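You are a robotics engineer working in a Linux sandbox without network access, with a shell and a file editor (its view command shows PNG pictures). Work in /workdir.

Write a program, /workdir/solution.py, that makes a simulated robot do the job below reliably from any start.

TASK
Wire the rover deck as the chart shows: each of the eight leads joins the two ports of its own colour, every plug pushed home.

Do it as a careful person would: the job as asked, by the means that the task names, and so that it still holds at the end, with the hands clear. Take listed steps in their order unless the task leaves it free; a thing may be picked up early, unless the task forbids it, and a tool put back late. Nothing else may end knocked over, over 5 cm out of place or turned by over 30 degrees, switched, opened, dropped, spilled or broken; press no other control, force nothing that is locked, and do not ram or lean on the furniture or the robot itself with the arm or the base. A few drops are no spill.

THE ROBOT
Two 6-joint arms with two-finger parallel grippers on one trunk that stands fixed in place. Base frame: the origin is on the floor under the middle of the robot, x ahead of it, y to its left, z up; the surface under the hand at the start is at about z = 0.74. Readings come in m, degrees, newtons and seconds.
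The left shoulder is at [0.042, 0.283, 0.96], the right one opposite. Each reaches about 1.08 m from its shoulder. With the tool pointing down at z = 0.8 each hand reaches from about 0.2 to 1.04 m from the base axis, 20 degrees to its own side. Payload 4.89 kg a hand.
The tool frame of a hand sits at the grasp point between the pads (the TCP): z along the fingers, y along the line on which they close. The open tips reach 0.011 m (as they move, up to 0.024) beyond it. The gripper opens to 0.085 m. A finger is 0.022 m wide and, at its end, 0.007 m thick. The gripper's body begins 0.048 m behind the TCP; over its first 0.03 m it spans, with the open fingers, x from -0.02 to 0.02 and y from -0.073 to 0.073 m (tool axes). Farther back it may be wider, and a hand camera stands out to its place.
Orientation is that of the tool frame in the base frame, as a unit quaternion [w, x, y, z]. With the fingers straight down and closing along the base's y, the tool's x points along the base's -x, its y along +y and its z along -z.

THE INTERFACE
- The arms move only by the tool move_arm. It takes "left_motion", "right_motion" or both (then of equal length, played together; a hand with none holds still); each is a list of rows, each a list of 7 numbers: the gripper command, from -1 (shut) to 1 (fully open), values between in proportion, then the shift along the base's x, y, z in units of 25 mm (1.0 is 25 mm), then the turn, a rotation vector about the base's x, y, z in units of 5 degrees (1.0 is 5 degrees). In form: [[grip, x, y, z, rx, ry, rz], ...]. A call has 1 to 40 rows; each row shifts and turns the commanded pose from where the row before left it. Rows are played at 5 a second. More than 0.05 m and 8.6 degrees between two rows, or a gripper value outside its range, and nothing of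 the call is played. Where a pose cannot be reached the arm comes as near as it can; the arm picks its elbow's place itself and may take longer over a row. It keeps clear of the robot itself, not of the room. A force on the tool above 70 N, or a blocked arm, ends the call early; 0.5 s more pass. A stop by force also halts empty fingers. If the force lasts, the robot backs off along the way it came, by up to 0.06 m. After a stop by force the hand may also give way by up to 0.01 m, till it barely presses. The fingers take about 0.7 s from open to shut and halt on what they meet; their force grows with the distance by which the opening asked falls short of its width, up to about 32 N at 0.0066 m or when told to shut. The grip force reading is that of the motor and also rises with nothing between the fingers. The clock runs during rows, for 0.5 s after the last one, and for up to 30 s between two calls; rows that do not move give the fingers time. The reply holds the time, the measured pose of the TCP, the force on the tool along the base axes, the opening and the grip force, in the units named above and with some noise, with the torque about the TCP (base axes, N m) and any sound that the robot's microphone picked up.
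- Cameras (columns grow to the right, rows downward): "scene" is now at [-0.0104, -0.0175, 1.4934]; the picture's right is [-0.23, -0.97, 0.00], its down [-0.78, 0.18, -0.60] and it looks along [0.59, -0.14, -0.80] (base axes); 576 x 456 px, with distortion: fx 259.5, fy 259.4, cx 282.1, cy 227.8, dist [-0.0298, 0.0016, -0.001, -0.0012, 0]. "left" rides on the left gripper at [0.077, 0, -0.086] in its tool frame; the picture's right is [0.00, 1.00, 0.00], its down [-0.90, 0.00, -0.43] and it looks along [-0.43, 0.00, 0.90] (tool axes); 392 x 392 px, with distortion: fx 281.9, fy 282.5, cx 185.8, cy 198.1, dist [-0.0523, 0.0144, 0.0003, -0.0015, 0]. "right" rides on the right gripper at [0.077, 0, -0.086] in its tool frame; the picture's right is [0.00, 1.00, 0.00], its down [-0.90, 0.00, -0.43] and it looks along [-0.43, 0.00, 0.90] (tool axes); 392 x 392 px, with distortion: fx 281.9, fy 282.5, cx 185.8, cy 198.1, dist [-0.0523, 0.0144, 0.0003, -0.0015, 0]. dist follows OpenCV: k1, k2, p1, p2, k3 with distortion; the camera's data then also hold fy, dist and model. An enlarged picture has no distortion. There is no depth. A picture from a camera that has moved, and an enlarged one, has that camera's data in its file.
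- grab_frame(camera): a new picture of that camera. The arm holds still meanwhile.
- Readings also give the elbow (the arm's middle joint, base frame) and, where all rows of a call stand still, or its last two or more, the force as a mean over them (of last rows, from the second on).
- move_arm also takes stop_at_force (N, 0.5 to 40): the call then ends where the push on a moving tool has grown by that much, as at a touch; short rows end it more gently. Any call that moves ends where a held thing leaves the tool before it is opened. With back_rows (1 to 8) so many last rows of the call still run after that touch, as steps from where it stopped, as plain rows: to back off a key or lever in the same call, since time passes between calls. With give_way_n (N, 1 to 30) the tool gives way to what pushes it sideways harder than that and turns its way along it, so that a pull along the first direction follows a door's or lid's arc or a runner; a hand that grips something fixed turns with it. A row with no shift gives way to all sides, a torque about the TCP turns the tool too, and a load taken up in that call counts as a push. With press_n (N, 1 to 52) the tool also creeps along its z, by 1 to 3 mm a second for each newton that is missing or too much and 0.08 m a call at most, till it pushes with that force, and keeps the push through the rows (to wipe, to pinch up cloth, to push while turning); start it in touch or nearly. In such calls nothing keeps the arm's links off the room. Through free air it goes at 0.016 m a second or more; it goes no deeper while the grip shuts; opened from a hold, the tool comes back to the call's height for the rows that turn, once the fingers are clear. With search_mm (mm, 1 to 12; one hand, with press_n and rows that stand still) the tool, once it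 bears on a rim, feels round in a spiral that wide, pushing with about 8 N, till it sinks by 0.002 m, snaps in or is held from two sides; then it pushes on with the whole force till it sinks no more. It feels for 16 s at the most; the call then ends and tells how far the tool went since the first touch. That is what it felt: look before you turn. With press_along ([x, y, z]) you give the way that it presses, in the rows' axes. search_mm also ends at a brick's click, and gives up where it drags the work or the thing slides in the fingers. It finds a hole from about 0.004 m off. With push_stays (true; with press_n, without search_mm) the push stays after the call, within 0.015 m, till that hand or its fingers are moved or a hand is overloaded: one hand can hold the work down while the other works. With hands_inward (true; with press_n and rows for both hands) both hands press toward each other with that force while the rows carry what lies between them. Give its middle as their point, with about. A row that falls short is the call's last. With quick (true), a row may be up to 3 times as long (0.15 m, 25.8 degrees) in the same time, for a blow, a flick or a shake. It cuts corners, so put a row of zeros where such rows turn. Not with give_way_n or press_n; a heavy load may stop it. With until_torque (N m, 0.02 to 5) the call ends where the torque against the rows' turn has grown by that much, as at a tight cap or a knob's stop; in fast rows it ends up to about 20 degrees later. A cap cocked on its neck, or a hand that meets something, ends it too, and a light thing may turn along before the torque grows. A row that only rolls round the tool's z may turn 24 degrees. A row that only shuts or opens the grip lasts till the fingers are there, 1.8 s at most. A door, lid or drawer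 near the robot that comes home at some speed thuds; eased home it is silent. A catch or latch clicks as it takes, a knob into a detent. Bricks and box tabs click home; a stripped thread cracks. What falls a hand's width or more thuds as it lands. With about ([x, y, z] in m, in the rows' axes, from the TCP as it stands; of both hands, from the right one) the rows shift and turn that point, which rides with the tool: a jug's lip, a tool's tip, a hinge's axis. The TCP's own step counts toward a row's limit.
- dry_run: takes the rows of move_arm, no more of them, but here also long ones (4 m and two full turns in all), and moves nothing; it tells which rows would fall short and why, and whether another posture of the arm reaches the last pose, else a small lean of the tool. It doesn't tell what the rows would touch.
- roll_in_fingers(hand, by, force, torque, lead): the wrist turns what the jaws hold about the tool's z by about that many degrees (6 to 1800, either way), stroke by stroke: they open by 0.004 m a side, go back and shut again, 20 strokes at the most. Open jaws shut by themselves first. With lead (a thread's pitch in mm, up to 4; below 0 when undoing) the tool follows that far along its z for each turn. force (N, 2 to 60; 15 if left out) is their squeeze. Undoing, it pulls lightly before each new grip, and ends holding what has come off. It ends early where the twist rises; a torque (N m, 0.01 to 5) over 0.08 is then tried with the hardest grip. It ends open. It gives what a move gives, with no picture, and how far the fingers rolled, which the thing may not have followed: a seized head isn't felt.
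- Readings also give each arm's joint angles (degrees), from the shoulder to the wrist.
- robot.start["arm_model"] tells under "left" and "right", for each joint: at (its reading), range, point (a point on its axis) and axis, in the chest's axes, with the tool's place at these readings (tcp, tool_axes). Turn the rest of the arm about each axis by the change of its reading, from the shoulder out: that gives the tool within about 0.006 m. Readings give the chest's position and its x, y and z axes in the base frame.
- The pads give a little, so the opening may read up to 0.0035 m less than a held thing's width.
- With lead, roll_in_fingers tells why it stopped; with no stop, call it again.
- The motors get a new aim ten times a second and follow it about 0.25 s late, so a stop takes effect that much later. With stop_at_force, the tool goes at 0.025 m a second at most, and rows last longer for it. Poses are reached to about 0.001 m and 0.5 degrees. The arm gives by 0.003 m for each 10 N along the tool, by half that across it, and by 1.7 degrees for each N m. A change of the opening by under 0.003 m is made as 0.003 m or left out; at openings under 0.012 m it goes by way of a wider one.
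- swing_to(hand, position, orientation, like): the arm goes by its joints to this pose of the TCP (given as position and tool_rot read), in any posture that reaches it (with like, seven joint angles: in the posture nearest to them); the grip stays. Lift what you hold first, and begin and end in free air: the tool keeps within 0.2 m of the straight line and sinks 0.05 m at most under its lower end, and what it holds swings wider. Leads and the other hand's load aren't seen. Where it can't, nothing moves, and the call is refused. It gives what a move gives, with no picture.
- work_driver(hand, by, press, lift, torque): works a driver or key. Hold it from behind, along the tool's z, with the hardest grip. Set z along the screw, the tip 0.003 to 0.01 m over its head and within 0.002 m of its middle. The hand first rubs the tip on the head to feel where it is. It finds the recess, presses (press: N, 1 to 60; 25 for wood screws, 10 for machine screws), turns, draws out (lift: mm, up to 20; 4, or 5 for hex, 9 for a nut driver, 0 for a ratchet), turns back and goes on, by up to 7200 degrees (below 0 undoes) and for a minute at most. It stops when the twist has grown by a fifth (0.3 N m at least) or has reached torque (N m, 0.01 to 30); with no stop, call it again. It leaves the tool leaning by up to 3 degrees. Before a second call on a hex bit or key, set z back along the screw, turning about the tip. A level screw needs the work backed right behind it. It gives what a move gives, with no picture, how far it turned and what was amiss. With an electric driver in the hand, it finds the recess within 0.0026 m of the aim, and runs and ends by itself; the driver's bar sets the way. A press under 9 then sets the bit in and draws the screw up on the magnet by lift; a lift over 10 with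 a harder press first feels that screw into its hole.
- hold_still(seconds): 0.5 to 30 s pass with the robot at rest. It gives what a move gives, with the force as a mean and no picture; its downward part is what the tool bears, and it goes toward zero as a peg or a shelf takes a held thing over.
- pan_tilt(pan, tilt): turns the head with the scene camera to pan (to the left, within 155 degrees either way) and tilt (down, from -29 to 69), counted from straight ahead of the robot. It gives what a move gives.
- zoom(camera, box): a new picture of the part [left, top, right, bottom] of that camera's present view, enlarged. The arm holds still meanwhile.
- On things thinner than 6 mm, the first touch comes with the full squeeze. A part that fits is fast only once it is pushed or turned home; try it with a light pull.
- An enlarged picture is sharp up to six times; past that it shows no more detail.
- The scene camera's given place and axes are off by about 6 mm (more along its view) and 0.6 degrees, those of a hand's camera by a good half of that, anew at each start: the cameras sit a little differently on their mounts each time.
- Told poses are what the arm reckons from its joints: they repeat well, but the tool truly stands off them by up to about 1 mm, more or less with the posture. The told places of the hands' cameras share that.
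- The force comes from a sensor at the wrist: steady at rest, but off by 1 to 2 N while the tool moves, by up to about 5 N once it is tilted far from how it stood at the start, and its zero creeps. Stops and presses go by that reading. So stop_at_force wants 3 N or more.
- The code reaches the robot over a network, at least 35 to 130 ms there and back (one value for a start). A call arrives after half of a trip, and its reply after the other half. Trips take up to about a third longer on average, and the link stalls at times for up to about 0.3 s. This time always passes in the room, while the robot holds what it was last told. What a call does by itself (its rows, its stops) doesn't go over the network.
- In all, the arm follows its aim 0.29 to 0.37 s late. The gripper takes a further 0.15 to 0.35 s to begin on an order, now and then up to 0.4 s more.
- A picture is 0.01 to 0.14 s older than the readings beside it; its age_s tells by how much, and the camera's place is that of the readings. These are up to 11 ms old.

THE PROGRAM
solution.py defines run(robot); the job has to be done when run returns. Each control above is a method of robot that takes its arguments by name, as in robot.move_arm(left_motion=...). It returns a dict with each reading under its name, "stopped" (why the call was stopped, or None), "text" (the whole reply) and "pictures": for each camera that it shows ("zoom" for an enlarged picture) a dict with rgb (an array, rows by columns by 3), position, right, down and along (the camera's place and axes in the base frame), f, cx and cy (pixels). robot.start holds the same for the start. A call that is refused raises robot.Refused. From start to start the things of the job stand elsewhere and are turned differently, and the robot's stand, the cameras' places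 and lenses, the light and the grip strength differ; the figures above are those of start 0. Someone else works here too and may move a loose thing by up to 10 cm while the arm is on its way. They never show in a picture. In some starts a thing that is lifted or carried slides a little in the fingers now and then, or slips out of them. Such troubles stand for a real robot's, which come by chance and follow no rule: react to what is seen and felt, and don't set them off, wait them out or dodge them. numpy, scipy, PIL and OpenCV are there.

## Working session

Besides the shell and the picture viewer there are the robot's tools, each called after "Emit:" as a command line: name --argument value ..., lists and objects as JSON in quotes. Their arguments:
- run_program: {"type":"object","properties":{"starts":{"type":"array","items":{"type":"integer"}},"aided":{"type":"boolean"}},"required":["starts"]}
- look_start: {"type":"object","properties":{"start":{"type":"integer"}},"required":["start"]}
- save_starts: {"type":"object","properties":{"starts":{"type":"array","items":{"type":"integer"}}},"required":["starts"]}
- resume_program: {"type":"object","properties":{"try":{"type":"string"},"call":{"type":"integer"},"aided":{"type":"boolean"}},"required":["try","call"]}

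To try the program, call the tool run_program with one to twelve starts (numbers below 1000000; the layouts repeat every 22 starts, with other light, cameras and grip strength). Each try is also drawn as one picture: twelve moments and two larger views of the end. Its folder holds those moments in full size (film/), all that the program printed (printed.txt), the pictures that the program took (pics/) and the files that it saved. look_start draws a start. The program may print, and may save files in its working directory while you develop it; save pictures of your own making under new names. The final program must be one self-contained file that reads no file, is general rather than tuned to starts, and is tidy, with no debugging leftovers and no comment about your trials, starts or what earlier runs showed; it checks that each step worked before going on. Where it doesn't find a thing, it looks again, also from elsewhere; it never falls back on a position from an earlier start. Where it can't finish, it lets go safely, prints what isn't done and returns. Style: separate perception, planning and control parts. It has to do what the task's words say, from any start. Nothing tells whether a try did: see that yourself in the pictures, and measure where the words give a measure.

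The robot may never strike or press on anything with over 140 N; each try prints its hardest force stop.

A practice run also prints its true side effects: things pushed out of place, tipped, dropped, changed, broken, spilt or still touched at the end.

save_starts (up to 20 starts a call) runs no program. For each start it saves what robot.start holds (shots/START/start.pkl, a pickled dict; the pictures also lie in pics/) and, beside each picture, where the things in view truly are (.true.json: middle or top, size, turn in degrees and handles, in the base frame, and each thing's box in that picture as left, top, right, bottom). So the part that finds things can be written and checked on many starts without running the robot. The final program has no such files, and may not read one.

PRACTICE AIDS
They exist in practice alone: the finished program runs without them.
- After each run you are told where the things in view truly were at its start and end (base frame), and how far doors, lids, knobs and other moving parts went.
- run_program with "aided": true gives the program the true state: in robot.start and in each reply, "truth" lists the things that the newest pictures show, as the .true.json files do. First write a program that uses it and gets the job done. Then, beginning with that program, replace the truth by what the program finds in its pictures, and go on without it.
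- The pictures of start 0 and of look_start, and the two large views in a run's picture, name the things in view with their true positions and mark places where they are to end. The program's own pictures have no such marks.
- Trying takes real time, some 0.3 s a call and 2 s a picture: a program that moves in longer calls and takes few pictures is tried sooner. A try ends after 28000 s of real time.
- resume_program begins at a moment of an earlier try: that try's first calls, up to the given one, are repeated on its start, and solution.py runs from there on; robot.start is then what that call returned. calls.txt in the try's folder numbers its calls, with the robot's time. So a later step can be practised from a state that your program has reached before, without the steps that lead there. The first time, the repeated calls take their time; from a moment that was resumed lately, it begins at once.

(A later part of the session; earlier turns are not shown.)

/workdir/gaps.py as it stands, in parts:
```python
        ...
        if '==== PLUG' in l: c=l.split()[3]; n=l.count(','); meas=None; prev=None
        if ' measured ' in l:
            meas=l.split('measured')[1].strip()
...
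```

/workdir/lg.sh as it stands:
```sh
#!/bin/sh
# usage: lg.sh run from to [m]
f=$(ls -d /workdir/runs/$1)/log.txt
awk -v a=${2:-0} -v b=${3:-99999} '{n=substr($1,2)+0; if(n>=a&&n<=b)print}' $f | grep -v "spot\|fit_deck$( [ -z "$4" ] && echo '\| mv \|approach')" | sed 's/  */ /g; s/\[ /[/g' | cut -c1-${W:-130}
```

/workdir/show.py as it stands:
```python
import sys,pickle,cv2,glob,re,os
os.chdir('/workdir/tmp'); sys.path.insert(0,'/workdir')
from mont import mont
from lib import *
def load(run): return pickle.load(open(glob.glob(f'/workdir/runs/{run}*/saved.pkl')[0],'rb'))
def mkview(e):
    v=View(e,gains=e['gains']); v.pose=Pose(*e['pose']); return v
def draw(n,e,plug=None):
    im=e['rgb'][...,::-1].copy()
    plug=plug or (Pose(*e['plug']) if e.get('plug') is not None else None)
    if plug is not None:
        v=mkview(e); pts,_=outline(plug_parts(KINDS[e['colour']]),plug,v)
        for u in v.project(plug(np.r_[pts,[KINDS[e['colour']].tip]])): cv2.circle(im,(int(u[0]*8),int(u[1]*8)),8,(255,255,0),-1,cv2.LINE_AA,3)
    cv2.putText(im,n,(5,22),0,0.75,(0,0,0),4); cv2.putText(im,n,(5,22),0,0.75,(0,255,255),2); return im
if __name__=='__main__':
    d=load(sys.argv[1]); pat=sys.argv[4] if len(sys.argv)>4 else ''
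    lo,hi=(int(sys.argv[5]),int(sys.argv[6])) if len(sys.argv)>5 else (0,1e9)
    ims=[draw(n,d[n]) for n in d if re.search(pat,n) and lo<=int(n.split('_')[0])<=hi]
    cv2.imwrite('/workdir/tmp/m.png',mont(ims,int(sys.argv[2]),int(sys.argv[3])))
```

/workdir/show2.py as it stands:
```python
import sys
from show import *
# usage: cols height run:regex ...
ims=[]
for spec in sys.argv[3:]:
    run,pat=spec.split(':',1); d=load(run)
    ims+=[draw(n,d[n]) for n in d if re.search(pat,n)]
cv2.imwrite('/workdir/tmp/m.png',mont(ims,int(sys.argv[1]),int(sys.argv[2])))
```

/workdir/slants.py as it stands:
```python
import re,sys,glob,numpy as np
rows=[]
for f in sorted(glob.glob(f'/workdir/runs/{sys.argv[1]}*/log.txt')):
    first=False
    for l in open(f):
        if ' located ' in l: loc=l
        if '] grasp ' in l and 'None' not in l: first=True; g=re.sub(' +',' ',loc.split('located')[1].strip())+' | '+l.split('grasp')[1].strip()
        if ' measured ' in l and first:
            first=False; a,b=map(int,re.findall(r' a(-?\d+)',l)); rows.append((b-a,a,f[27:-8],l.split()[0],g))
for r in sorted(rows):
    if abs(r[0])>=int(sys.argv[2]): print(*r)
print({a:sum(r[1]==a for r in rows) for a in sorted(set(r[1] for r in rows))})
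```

```bash
cd /workdir && for s in 30 12 17; do echo == $s; tail -8 runs/016_start$s/log.txt | cut -c1-220; done; echo == 4; W=200 ./lg.sh 016_start4 270 283 m; cat src/e5.py; tail -20 runs/017_start17/log.txt | cut -c1-200; tail -20 runs/018_start3/log.txt | cut -c1-200
```

```text
== 30
[282]    mv r 566.3 21 [349.1  49.7 881.5] [ -0. -40.   0.] F [ 0.  -0.1  0.8] w 11.9   
[283]    mv r 568.4 7 [349.4  49.5 836.5] [  1. -40.  -0.] F [0.6 0.4 1.1] w 11.9   
[284]    mv r 572.1 2 [350.3  48.7 822.9] [  0. -41.  -0.] F [0.6 0.3 2.6] w 11.9 ppsa [[0.0007, -0.0007, -0.0086], 'snap'] row 2 (right hand): it sank and bears again, or is held from two sides
[284] gap 26 [ 1.47 -0.66  0.56] 1 snap
[285]    mv r 573.6 2 [350.3  48.7 822.9] [  0. -41.  -0.] F [0.1 0.5 0.6] w 20.2   
[286]    mv r 575.7 7 [305.3  48.9 925.8] [  0. -41.  -0.] F [0.3 0.2 0.7] w 20.2   
[287]    mv r 579.4 23 [ 289.3 -419.  1060.1] [  0. -17.  -0.] F [-0.2  0.6  0.4] w 85.3   
[287] real time 759.162 cpu 36.582
== 12
[242]    mv r 486.8 21 [ 397.3 -100.4  880.3] [ -0. -43.   1.] F [-1.  -0.3 -0.1] w 12.0   
[243]    mv r 488.9 7 [ 397.4 -100.2  836.6] [  0. -43.  -0.] F [-0.6  0.   0.5] w 12.0   
[244]    mv r 493.9 2 [ 397.7 -100.6  823. ] [  0. -44.  -1.] F [-1.2  0.3  1.6] w 12.0 ppsa [[-0.0002, 0.0002, -0.007], 'snap'] row 2 (right hand): it sank and bears again, or is held from two sides
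[244] gap 26 [ 0.61 -0.19  0.57] 1 snap
[245]    mv r 495.4 2 [ 397.7 -100.6  823. ] [  0. -44.  -1.] F [-1.3  0.  -0.4] w 20.0   
[246]    mv r 497.5 7 [ 348.8 -100.6  922.6] [  0. -44.  -1.] F [-0.4 -0.8 -0.7] w 20.0   
[247]    mv r 500.4 19 [ 314.1 -425.7 1047.4] [  0. -22.  -0.] F [-0.1 -0.3  0.1] w 85.2   
[247] real time 629.901 cpu 30.185
== 17
[331]    mv r 655.1 16 [ 462.  -179.5  877.6] [ -0. -51.   0.] F [-2.4 -1.5  1.3] w 16.4   
[332]    mv r 657.1 6 [ 463.3 -179.4  840.5] [ -0. -51.  -0.] F [-2.4 -1.4  1.4] w 16.4   
[333]    mv r 660.7 2 [ 462.  -179.9  823.5] [ -0. -51.   1.] F [-2.  -1.6  3.8] w 16.0 ppsa [[-0.0003, -0.0002, -0.0127], 'snap'] row 2 (right hand): it sank and bears again, or is held from two sides
[333] gap 26 [-0.71 -0.37  2.4 ] 1 snap
[334]    mv r 662.2 2 [ 461.9 -180.   823.6] [ -0. -51.   1.] F [-2.6 -1.7  2.4] w 23.5   
[335]    mv r 664.4 7 [ 407.2 -180.2  916.6] [ -0. -52.   1.] F [-2.2 -0.9  1.1] w 23.5   
[336]    mv r 667.1 17 [ 345.3 -446.9 1041.6] [ -0. -27.   0.] F [-1.4 -0.9  0.5] w 85.3   
[336] real time 872.505 cpu 39.894
== 4
[270] mv r 537.0 13 [435.6 -174.2 1030.5] [175. 40. -0.] F [2.6 2.5 -1.6] w 12.0 
[270] insertion 5.349 cable 230 lean 135
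[270] approach [[-89.0, -171.0, 217.0], [-57.0, -133.0, 157.0], [-11.0, -79.0, 107.0], [29.0, -32.0, 97.0]]
[271] mv r 545.9 44 [264.3 -89.2 1009.4] [-72. -39. 40.] F [3.3 2.6 -1.5] w 12.0 
[272] mv r 547.4 44 [263.5 -87.7 970.2] [-74. -39. 40.] F [3.3 2.6 -1.6] w 12.0 
[273] mv r 552.9 24 [380.7 51.2 849.7] [-74. -39. 40.] F [3.2 2.6 -1.4] w 12.0 
[274] mv r 557.2 18 [390.4 63.6 840.1] [-45. -50. -0.] F [3.6 2.4 -1.4] w 12.0 
[275] mv r 561.8 2 [389.9 64. 821.2] [-45. -51. 0.] F [3.5 2.9 0.8] w 12.0 ppsa [[-0.0006, 0.0003, -0.0098], 'snap'] row 2 (right hand): it sank and bears again, or is held from two sides
[275] gap 26 [-0.08 0.73 0.82] 1 snap
[276] mv r 563.2 2 [389.9 64. 821.2] [-45. -51. 0.] F [3.8 2.4 -1.1] w 19.6 
[277] mv r 565.3 7 [350.7 102.6 914.5] [-45. -51. 0.] F [3.8 2.1 -1.9] w 19.6 
[277] ==== PLUG white [1] 565.3
[278] mv r 566.8 15 [351.1 102.6 935.5] [-45. -51. 0.] F [4. 2.4 -1.6] w 85.3 
[278] TROUBLE white the right hand did not arrive: out of reach
[278] ==== PLUG white [1] 566.8
[279] mv r 567.7 14 [351.1 102.6 935.5] [-45. -51. 0.] F [4. 2.5 -1.6] w 85.3 
[279] TROUBLE white the right hand did not arrive: out of reach
[279] ==== PLUG white [1] 567.7
[280] mv r 568.5 14 [351.1 102.6 935.5] [-45. -51. 0.] F [3.9 2.3 -1.7] w 85.3 
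[280] TROUBLE white the right hand did not arrive: out of reach
[280] ==== PLUG blue [0, 1] 568.5
[281] mv r 569.4 14 [351.1 102.6 935.5] [-45. -51. 0.] F [4. 2.6 -1.7] w 85.3 
[281] TROUBLE blue the right hand did not arrive: out of reach
[281] ==== PLUG blue [0, 1] 569.4
[282] mv r 570.3 14 [351.2 102.6 935.5] [-45. -51. 0.] F [3.9 2.3 -1.8] w 85.3 
[282] TROUBLE blue the right hand did not arrive: out of reach
[282] ==== PLUG blue [0, 1] 570.3
[283] mv r 571.2 14 [351.2 102.6 935.5] [-45. -51. 0.] F [3.8 2.4 -1.7] w 85.3 
[283] TROUBLE blue the right hand did not arrive: out of reach
[283] ==== PLUG blue [0, 1] 571.2
def run(robot):
    try: exp(Counted(robot))
    finally: dump()
def exp(robot):
    side = 'right'
    arm = Arm(robot, side); arm.opening = 0; hover = arm.pose
    held = held_pose(45, 5 * MM, 0); f0 = arm.force; lean = toward(heading(-hover.axis)); lat = np.cross(Z, lean)
    def press(force, n, **o):
        t0 = arm.reading['t']
        arm.play([STILL] * n, press_n=force, press_along=[0, 0, -1], about=(arm.pose(held(FLAT.tip)) - arm.pose.p).tolist(), **o)
        s = arm.sounds; arm.sounds = ''; d = (arm.pose(held.p) - hover(held.p)) / MM + [0, 0, 14]
        trace('R  ', force, list(o), d.round(1), 'rot', round(angle_between(arm.pose.axis, hover.axis), 1), 'F', arm.force - f0, round(arm.reading['t'] - t0, 1), s); return d[2], 'snap' in s
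    def back():
        arm.move(arm.pose.shifted(0.012 * Z), speed=0.02); arm.move(hover, speed=0.02); arm.sounds = ''
    for a, b, o in ((0, 0, {}), (1.5, 0, {}), (-1.5, 0.7, {}), (0, 0, dict(give_way_n=3)), (-1.5, 0.7, dict(give_way_n=3)), (3.5, 0, {}), (-3, -1, {})):
        arm.move(hover.shifted((a * lean + b * lat) * MM), speed=0.02); trace('R', a, b)
        gap, _ = press(7, 6)
        if gap < 6.5: gap, ok = press(26, 6, **o)
        else: gap, ok = press(26, 2, search_mm=5)
        if not ok and gap < 6.5: press(32, 6)
        back()
[26] R   26 ['search_mm'] [1.4 0.6 0.4] rot 0.8 F [-0.3  0.   0.9] 4.0 snap
[27]    mv r 274.9 4 [ 539.  -185.   831.5] [ -1. -45.   0.] F [-2.  -0.9  0.2] w 16.8  ['pop'] 
[28]    mv r 275.8 1 [ 536.9 -185.5  833.7] [  0. -45.  -1.] F [-2.  -0.2  0.1] w 16.8   
[29]    mv r 276.8 1 [ 533.8 -186.   833.5] [ -0. -45.   0.] F [-1.7 -0.3  0.4] w 16.8   
[29] R 3.5 0
[30]    mv r 278.7 6 [ 533.6 -186.   828.5] [ -0. -45.   0.] F [-2.6 -1.   8. ] w 16.8 ppa  
[30] R   7 [] [-3.5 -0.3  9.1] rot 0.5 F [-0.4 -0.7  6.8] 1.9 
[31]    mv r 286.3 2 [ 538.5 -185.6  819.6] [  0. -45.   1.] F [-2.6 -0.8  3.1] w 16.8 ppas [[0.005, 0.0002, -0.0092], 'snap'] row 2 (right hand): it sank and bears again, or is held from two sides
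[31] R   26 ['search_mm'] [1.3 0.6 0. ] rot 1.4 F [-0.4 -0.5  1.9] 7.6 snap
[32]    mv r 287.9 4 [ 539.4 -185.8  831.2] [  0. -45.   1.] F [-2.2 -0.6 -0.1] w 16.8  ['pop'] 
[33]    mv r 288.8 1 [ 536.8 -186.4  834.1] [  0. -45.   0.] F [-2.1 -0.7  0.6] w 16.8   
[34]    mv r 289.8 1 [ 540.3 -184.5  832.9] [  0. -45.  -0.] F [-2.1 -0.6  0.9] w 16.8   
[34] R -3 -1
[35]    mv r 291.7 6 [ 539.7 -184.2  827. ] [  0. -45.  -0.] F [-3.6 -1.5  4.6] w 16.8 ppa  
[35] R   7 [] [2.6 1.4 7.5] rot 0.4 F [-1.4 -1.2  3.4] 1.9 
[36]    mv r 298.1 2 [ 538.8 -185.1  819. ] [  0. -46.   0.] F [-2.9 -1.6  2.3] w 16.8 ppas [[-0.0007, -0.0007, -0.0074], 'snap'] row 2 (right hand): it sank and bears again, or is held from two sides
[36] R   26 ['search_mm'] [ 2.   0.7 -0.1] rot 1.6 F [-0.7 -1.3  1.1] 6.4 snap
[37]    mv r 299.6 4 [ 539.4 -185.3  831. ] [  0. -46.   0.] F [-2.4 -1.2  0.2] w 16.8  ['pop'] 
[38]    mv r 300.6 1 [ 537.4 -185.5  833.6] [  0. -45.  -0.] F [-2.1 -0.7  0.4] w 16.8   
[38] real time 985.452 cpu 1.13
[26] R   26 ['search_mm'] [-1.1  0.9 -1.2] rot 2.6 F [0.1 0.8 2.8] 6.0 snap
[27]    mv r 574.6 4 [ 457.3 -203.7  841.4] [-45. -43.   2.] F [ 1.  -0.7 -1.5] w 11.9  ['pop'] 
[28]    mv r 575.6 1 [ 457.8 -203.   844.6] [-44. -45.  -0.] F [-0.7 -0.7 -1.2] w 11.9   
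[29]    mv r 576.5 1 [ 455.8 -201.   843.8] [-44. -45.  -0.] F [ 0.2 -0.7 -0.8] w 11.9   
[29] R 3.5 0
[30]    mv r 578.5 6 [ 456.4 -201.5  835.4] [-44. -45.  -0.] F [ 0.2 -2.4  5.1] w 11.9 ppa  
[30] R   7 [] [-1.6  1.9  5.2] rot 0.2 F [-0.1 -1.8  6.7] 2.0 
[31]    mv r 580.4 6 [ 456.1 -201.4  828.9] [-45. -46.   0.] F [ 0.4 -4.8 23.7] w 11.9 ppa ['snap'] 
[31] R   26 [] [-1.8  1.9 -1. ] rot 0.9 F [ 0.1 -4.2 25.3] 1.9 snap
[32]    mv r 582.0 4 [ 456.4 -201.9  829.3] [-44. -45.   0.] F [ 4.7 -1.8 -5.9] w 11.9   
[33]    mv r 583.5 4 [ 457.1 -203.   846.2] [-44. -45.  -1.] F [ 0.6 -1.3 -2. ] w 11.9  ['pop'] 
[34]    mv r 584.6 2 [ 461.1 -204.6  844.3] [-45. -45.   0.] F [-0.5 -0.3 -1.4] w 11.9   
[34] R -3 -1
[35]    mv r 586.6 6 [ 460.7 -204.2  838.2] [-45. -45.   0.] F [-0.2 -1.   7. ] w 11.9 ppa  
[35] R   7 [] [ 2.8 -0.8  8.2] rot 0.6 F [-0.5 -0.4  8.6] 2.0 
[36]    mv r 594.6 2 [ 457.6 -203.9  828.8] [-45. -43.   2.] F [-0.7 -0.6  0.2] w 11.9 ppas [[-0.0033, 0.0003, -0.0095], 'snap'] row 2 (right hand): it sank and bears again, or is held from two sides
[36] R   26 ['search_mm'] [-0.4  0.3 -2. ] rot 2.1 F [-1.   0.   1.8] 8.0 snap
[37]    mv r 596.2 4 [ 457.8 -204.4  840.8] [-45. -43.   2.] F [-0.1 -0.9 -1.6] w 11.9  ['pop'] 
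[38]    mv r 597.1 1 [ 457.9 -203.1  843.5] [-44. -45.  -0.] F [ 0.2 -0.9 -2. ] w 11.9   
[38] real time 745.575 cpu 1.002
```

```bash
cd /workdir && W=200 ./lg.sh 016_start13 140 190 m | head -60; ls runs/016_start13 runs/016_start13/film | head -40
```

```text
[141] mv r 276.9 4 [590. -267.5 989.2] [-0. 22. -9.] F [-0.3 1.3 1. ] w 84.6 
[143] mv r 279.3 4 [549.1 -326.5 961.2] [0. 25. -10.] F [0. 1.1 1.3] w 84.6 
[145] mv r 281.5 7 [458.1 -378.5 958.1] [0. 1. 4.] F [-0.3 -0.1 1.2] w 84.6 
[147] mv r 283.7 7 [547.2 -421.4 956.2] [0. 26. 16.] F [-0.5 1.3 1.1] w 84.6 
[148] located pink [49.8 -336.6 3.2] yaw -178 pitch 2 roll -1 0.841
[148] grasp 9.648 ('c(-4.8,27.3) a50 r-8', 23, [-4.0, 40.0, -10.0]) cable 9
[149] mv r 287.2 9 [768.3 -315.7 962.8] [-0. 15. -10.] F [-0.1 1. 0.6] w 84.6 
[151] mv r 289.0 5 [715.8 -367.2 958.2] [-0. 1. 4.] F [-0.1 -0.2 1.2] w 84.6 
[153] mv r 291.2 7 [801.4 -411.1 961.9] [0. 25. 16.] F [-0.9 0.6 0.9] w 84.6 row 7 (right hand): the arm was blocked
[153] TROUBLE pink the right hand did not arrive: stopped in row 7 (right hand): the arm was blocked; the commanded pose is now the measured one
[153] ==== PLUG pink [0, 1] 291.2
[154] mv r 293.3 7 [591. -342.7 988. ] [0. 22. 9.] F [0. 0.8 0.9] w 84.6 
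[156] mv r 294.9 4 [590.3 -267.4 988.8] [0. 23. -9.] F [-0.1 0.7 0.9] w 84.6 
[158] mv r 297.4 4 [549. -327. 961.1] [-0. 25. -10.] F [0. 2.2 0.8] w 84.6 
[160] mv r 299.6 7 [458.7 -377.6 958.2] [0. 1. 4.] F [-0.5 0. 1. ] w 84.6 
[162] mv r 301.8 7 [548.2 -422.4 955.7] [-0. 25. 16.] F [-0.3 0.7 1.1] w 84.6 
[163] located pink [49.5 -336.6 4.4] yaw -178 pitch 0 roll -1 0.867
[163] grasp 9.648 ('c(-4.8,27.3) a50 r-8', 23, [-4.0, 40.0, -10.0]) cable 9
[164] mv r 305.2 9 [767. -314.6 963.6] [0. 16. -10.] F [-0.5 0.3 0.8] w 84.6 
[166] mv r 307.1 5 [714.4 -367.4 957.7] [-0. 2. 4.] F [0.2 -0.6 1.2] w 84.6 
[168] mv r 310.0 7 [789.4 -410.7 962.9] [-0. 25. 15.] F [-0.2 0.6 1. ] w 84.6 row 7 (right hand): the arm was blocked
[168] TROUBLE pink the right hand did not arrive: stopped in row 7 (right hand): the arm was blocked; the commanded pose is now the measured one
[168] ==== PLUG pink [0, 1] 310.0
[169] mv r 312.1 7 [590. -342.1 988.6] [-0. 23. 9.] F [-0.2 0.4 0.7] w 84.6 
[171] mv r 313.7 4 [590.3 -267.5 989. ] [0. 22. -9.] F [-0.1 1.1 0.8] w 84.6 
[173] mv r 316.1 4 [548.7 -326.6 961.4] [-0. 26. -10.] F [0.3 1.2 1. ] w 84.6 
[175] mv r 318.1 6 [458.6 -378.4 957.5] [-0. 1. 4.] F [-0.2 0. 0.8] w 84.6 
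[177] mv r 320.3 7 [546.9 -421.6 956.6] [0. 26. 16.] F [0. 0.9 1.6] w 84.6 
[178] located pink [49.7 -336.6 4.2] yaw -178 pitch -1 roll -0 0.866
[178] grasp 9.648 ('c(-4.8,27.3) a50 r-8', 23, [-4.0, 40.0, -10.0]) cable 9
[179] mv r 323.9 9 [767.6 -314.2 962.5] [-0. 15. -10.] F [-0.2 0.7 0.8] w 84.6 
[181] mv r 325.9 6 [714.9 -367.3 958.6] [0. 1. 4.] F [-0.4 -0.3 0.7] w 84.6 
[183] mv r 328.1 7 [802.4 -409.5 964.8] [-0. 25. 16.] F [-0.7 0.9 1.6] w 84.6 
[184] located pink [297.2 -328.1 4. ] yaw 2 pitch 0 roll 1 0.878
[184] grasp inf None cable 9
[185] mv r 330.8 12 [790.8 -410.2 963.3] [-0. 25. 16.] F [0.1 1. 1. ] w 22.2 row 2 (right hand): the arm was blocked (hand on something outside)
[185] TROUBLE pink the right hand did not arrive: stopped in row 2 (right hand): the arm was blocked (hand on something outside); the commanded pose is now the measured one
[185] ==== PLUG pink [0, 1] 330.8
[186] mv r 332.9 7 [590.3 -342.9 989.1] [0. 23. 9.] F [0.1 0.8 0.9] w 85.0 
[188] mv r 334.5 4 [590.3 -267.6 988.6] [-0. 22. -9.] F [0.1 1.1 0.8] w 85.0 
[190] mv r 336.9 3 [549.2 -325.1 964.5] [-0. 26. -10.] F [0. 1.2 1.3] w 85.0 
runs/016_start13:
calls.txt
film
film.png
log.txt
pics
printed.txt
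saved.pkl
solution.py

runs/016_start13/film:
00_0s.png
01_33s.png
02_63s.png
03_109s.png
04_163s.png
05_235s.png
06_293s.png
07_409s.png
08_570s.png
09_748s.png
10_834s.png
11_926s.png
```

View /workdir/runs/016_start13/film.png

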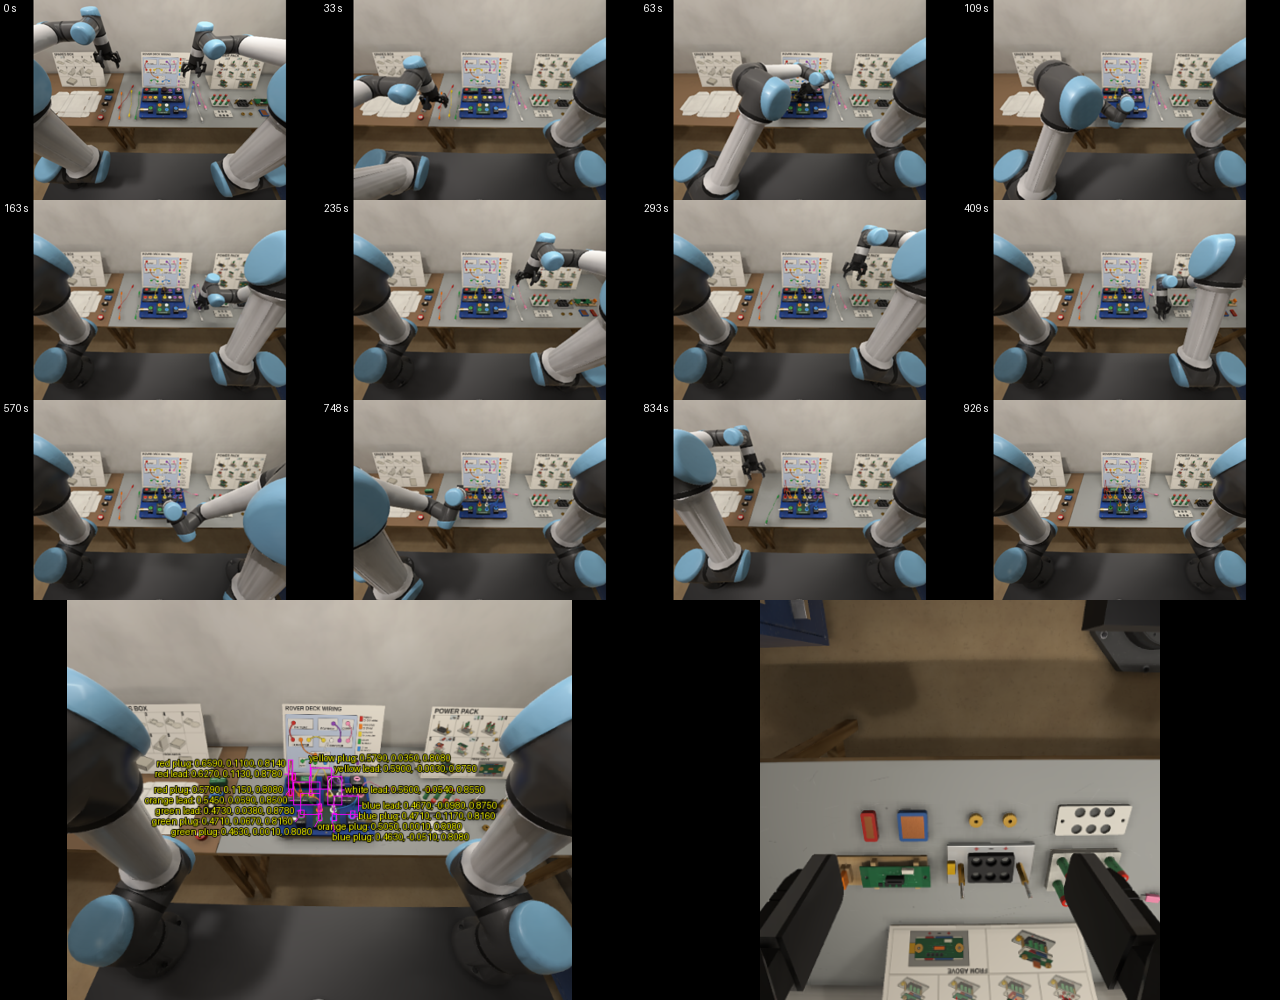

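```bash
cd /workdir && grep -h "\] deck" runs/01[2-6]*/log.txt | sort | uniq | cut -c1-60 | head -30; grep -h fit_deck runs/016*/log.txt | awk '{print $NF}' | sort -n | uniq | tr '\n' ' '; cat t_plan.py | head -60
```

```text
[8] deck [ 378. -132.  740.] 0.648
[8] deck [ 482. -120.  740.] 0.477
[8] deck [378.  72. 740.] 0.664
[8] deck [378.  76. 740.] 0.662
[8] deck [378.  80. 740.] 0.67
[8] deck [378.  80. 740.] 0.672
[8] deck [442. -64. 740.] 0.618
[8] deck [482. -40. 740.] 0.606
[8] deck [550.  32. 740.] 0.63
[8] deck [550.  32. 740.] 0.631
[8] deck [562. -28. 740.] 0.627
-0.293 -0.263 -0.155 -0.101 -0.063 -0.055 -0.035 -0.02 0.018 0.073 0.074 0.193 0.195 0.217 0.338 0.39 import os,sys,pickle,time
os.chdir('/workdir/tmp'); sys.path.insert(0,'/workdir')
from lib import *
import multiprocessing as mp
def job(dp):
    deck=Pose(np.r_[dp,0.74],np.eye(3)); seated=set(); lines=['deck %s'%(dp,)]
    for colour in PORTS:
        side='left' if PORTS[colour][0][1]>0 else 'right'; kind=KINDS[colour]
        for i in (0,1):
            t0=time.time(); T=Terrain(side,deck,seated,NO_LITTER,2); port=deck(port_place(colour,i))
            ch=plan_trail(T,port,()) if i==0 else heading(deck(port_place(colour,0))-port)
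            tg=Target(port,ch,i==0); out=[]
            for a,face in ((40,0),(50,0),(62,0))+(((45,90),) if kind.flat else ()):
                h=held_pose(a,5*MM,face)
                c,tool=plan_insertion(T,kind,h,tg); out.append('%.0f@%s'%(c,tool and round(heading(-tool.axis))))
                if a==40 and i==0:
                    ps=plan_approach(T,h,kind.width,tool,ch); ap=ps and ('tilt %.0f low %.0f'%(angle_between((ps[0]@h).axis,-Z),(ps[-1].p-tool.p)[2]/MM))
            if i==1:
                a0=deck(port_place(colour,0)); p=a0+0.145*toward(trail); p[2]=0.74+T.ground(p+0.02*toward(trail))+0.016
                c,g=plan_grasp(T,kind,Pose(p,lying(trail,35)@turn(Z,25)),tg); out.append('grasp %.1f'%c)
            else: trail=ch; out.append(str(ap))
            out=' '.join(['%s%d %d:'%(colour,i,round(ch))]+out+['%.0fs'%(time.time()-t0)])
            if i: lines[-1]+=' || '+out
            else: lines.append(out)
            seated.add((colour,i))
    return '\n'.join(lines)
with mp.Pool(2) as P: print('\n'.join(P.map(job,((0.371,0.078),(0.378,-0.132),(0.582,-0.068),(0.48,-0.03))[:int(sys.argv[1])])))
```

```bash
cd /workdir && sed -i "s/if ' measured ' in l and first/if '] measured ' in l and first/" slants.py && sed -i "s/if ' measured ' in l:/if '] measured ' in l:/" gaps.py && python3 slants.py 016 6 | cut -c1-170; W=150 ./lg.sh 016_start2 155 183
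```

```text
-9 45  [159] pink [ -76.9 -292.8 4.5] yaw 166 pitch 1 roll 1 0.824 | 2.087 ('c(-4.7,25.6) a45 r0', 29, [-13.0, 45.0, 0.0]) cable 9
-6 45  [269] blue [ -43.3 -245.8 4.9] yaw -180 pitch -1 roll 0 0.913 | 1.816 ('c(-3.7,24.5) a45 r0', 20, [1.0, 45.0, 0.0]) cable 9
6 35  [103] purple [ 122.4 -241.2 14. ] yaw -116 pitch 44 roll 4 0.855 | 3.033 ('c(-2.9,21.6) a35 r0', 29, [67.0, 11.0, 3.0]) cable 1
6 45  [330] white [ 21. -212.6 12.5] yaw -84 pitch 33 roll 25 0.709 | 4.638 ('c(-1.4,22.3) a45 r-15', 26, [103.0, 11.0, 8.0]) cable 9
9 40  [131] purple [ 136.8 -246.4 7.1] yaw -109 pitch 18 roll -1 0.864 | 3.397 ('c(-2.2,22.0) a40 r0', 29, [71.0, 32.0, -1.0]) cable 9
12 45  [169] pink [ 136.7 -237.8 8. ] yaw -132 pitch 21 roll 1 0.847 | 7.641 ('c(-1.4,22.3) a45 r0', 25, [48.0, 24.0, 1.0]) cable 8
18 45  [240] pink [ 73.9 -263.3 7.8] yaw -166 pitch 15 roll -3 0.808 | 7.315 ('c(-1.4,22.3) a45 r0', 29, [12.0, 30.0, -3.0]) cable 2
{35: 6, 40: 10, 45: 27, 50: 3, 55: 1}
[164] located white [39.6 -184.7 5. ] yaw 168 pitch 2 roll 0 0.65
[164] grasp inf None cable 9
[170] located white [-4.5 -128.2 52.7] yaw -81 pitch 19 roll -1 0.515
[176] located white [-32.8 -435.4 10.4] yaw -84 pitch -7 roll 1 0.335
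[182] located white [14. -405. 11.6] yaw 103 pitch -19 roll 16 0.327
[182] TROUBLE white no plug of the lead can be taken
[182] ==== PLUG white [0, 1] 350.4
```

```bash
cd /workdir && python3 show2.py 3 420 '016_start2:^15[0-9]_wide0|^16[0-9]_close[01]' && echo ok
```

```text
ok
```

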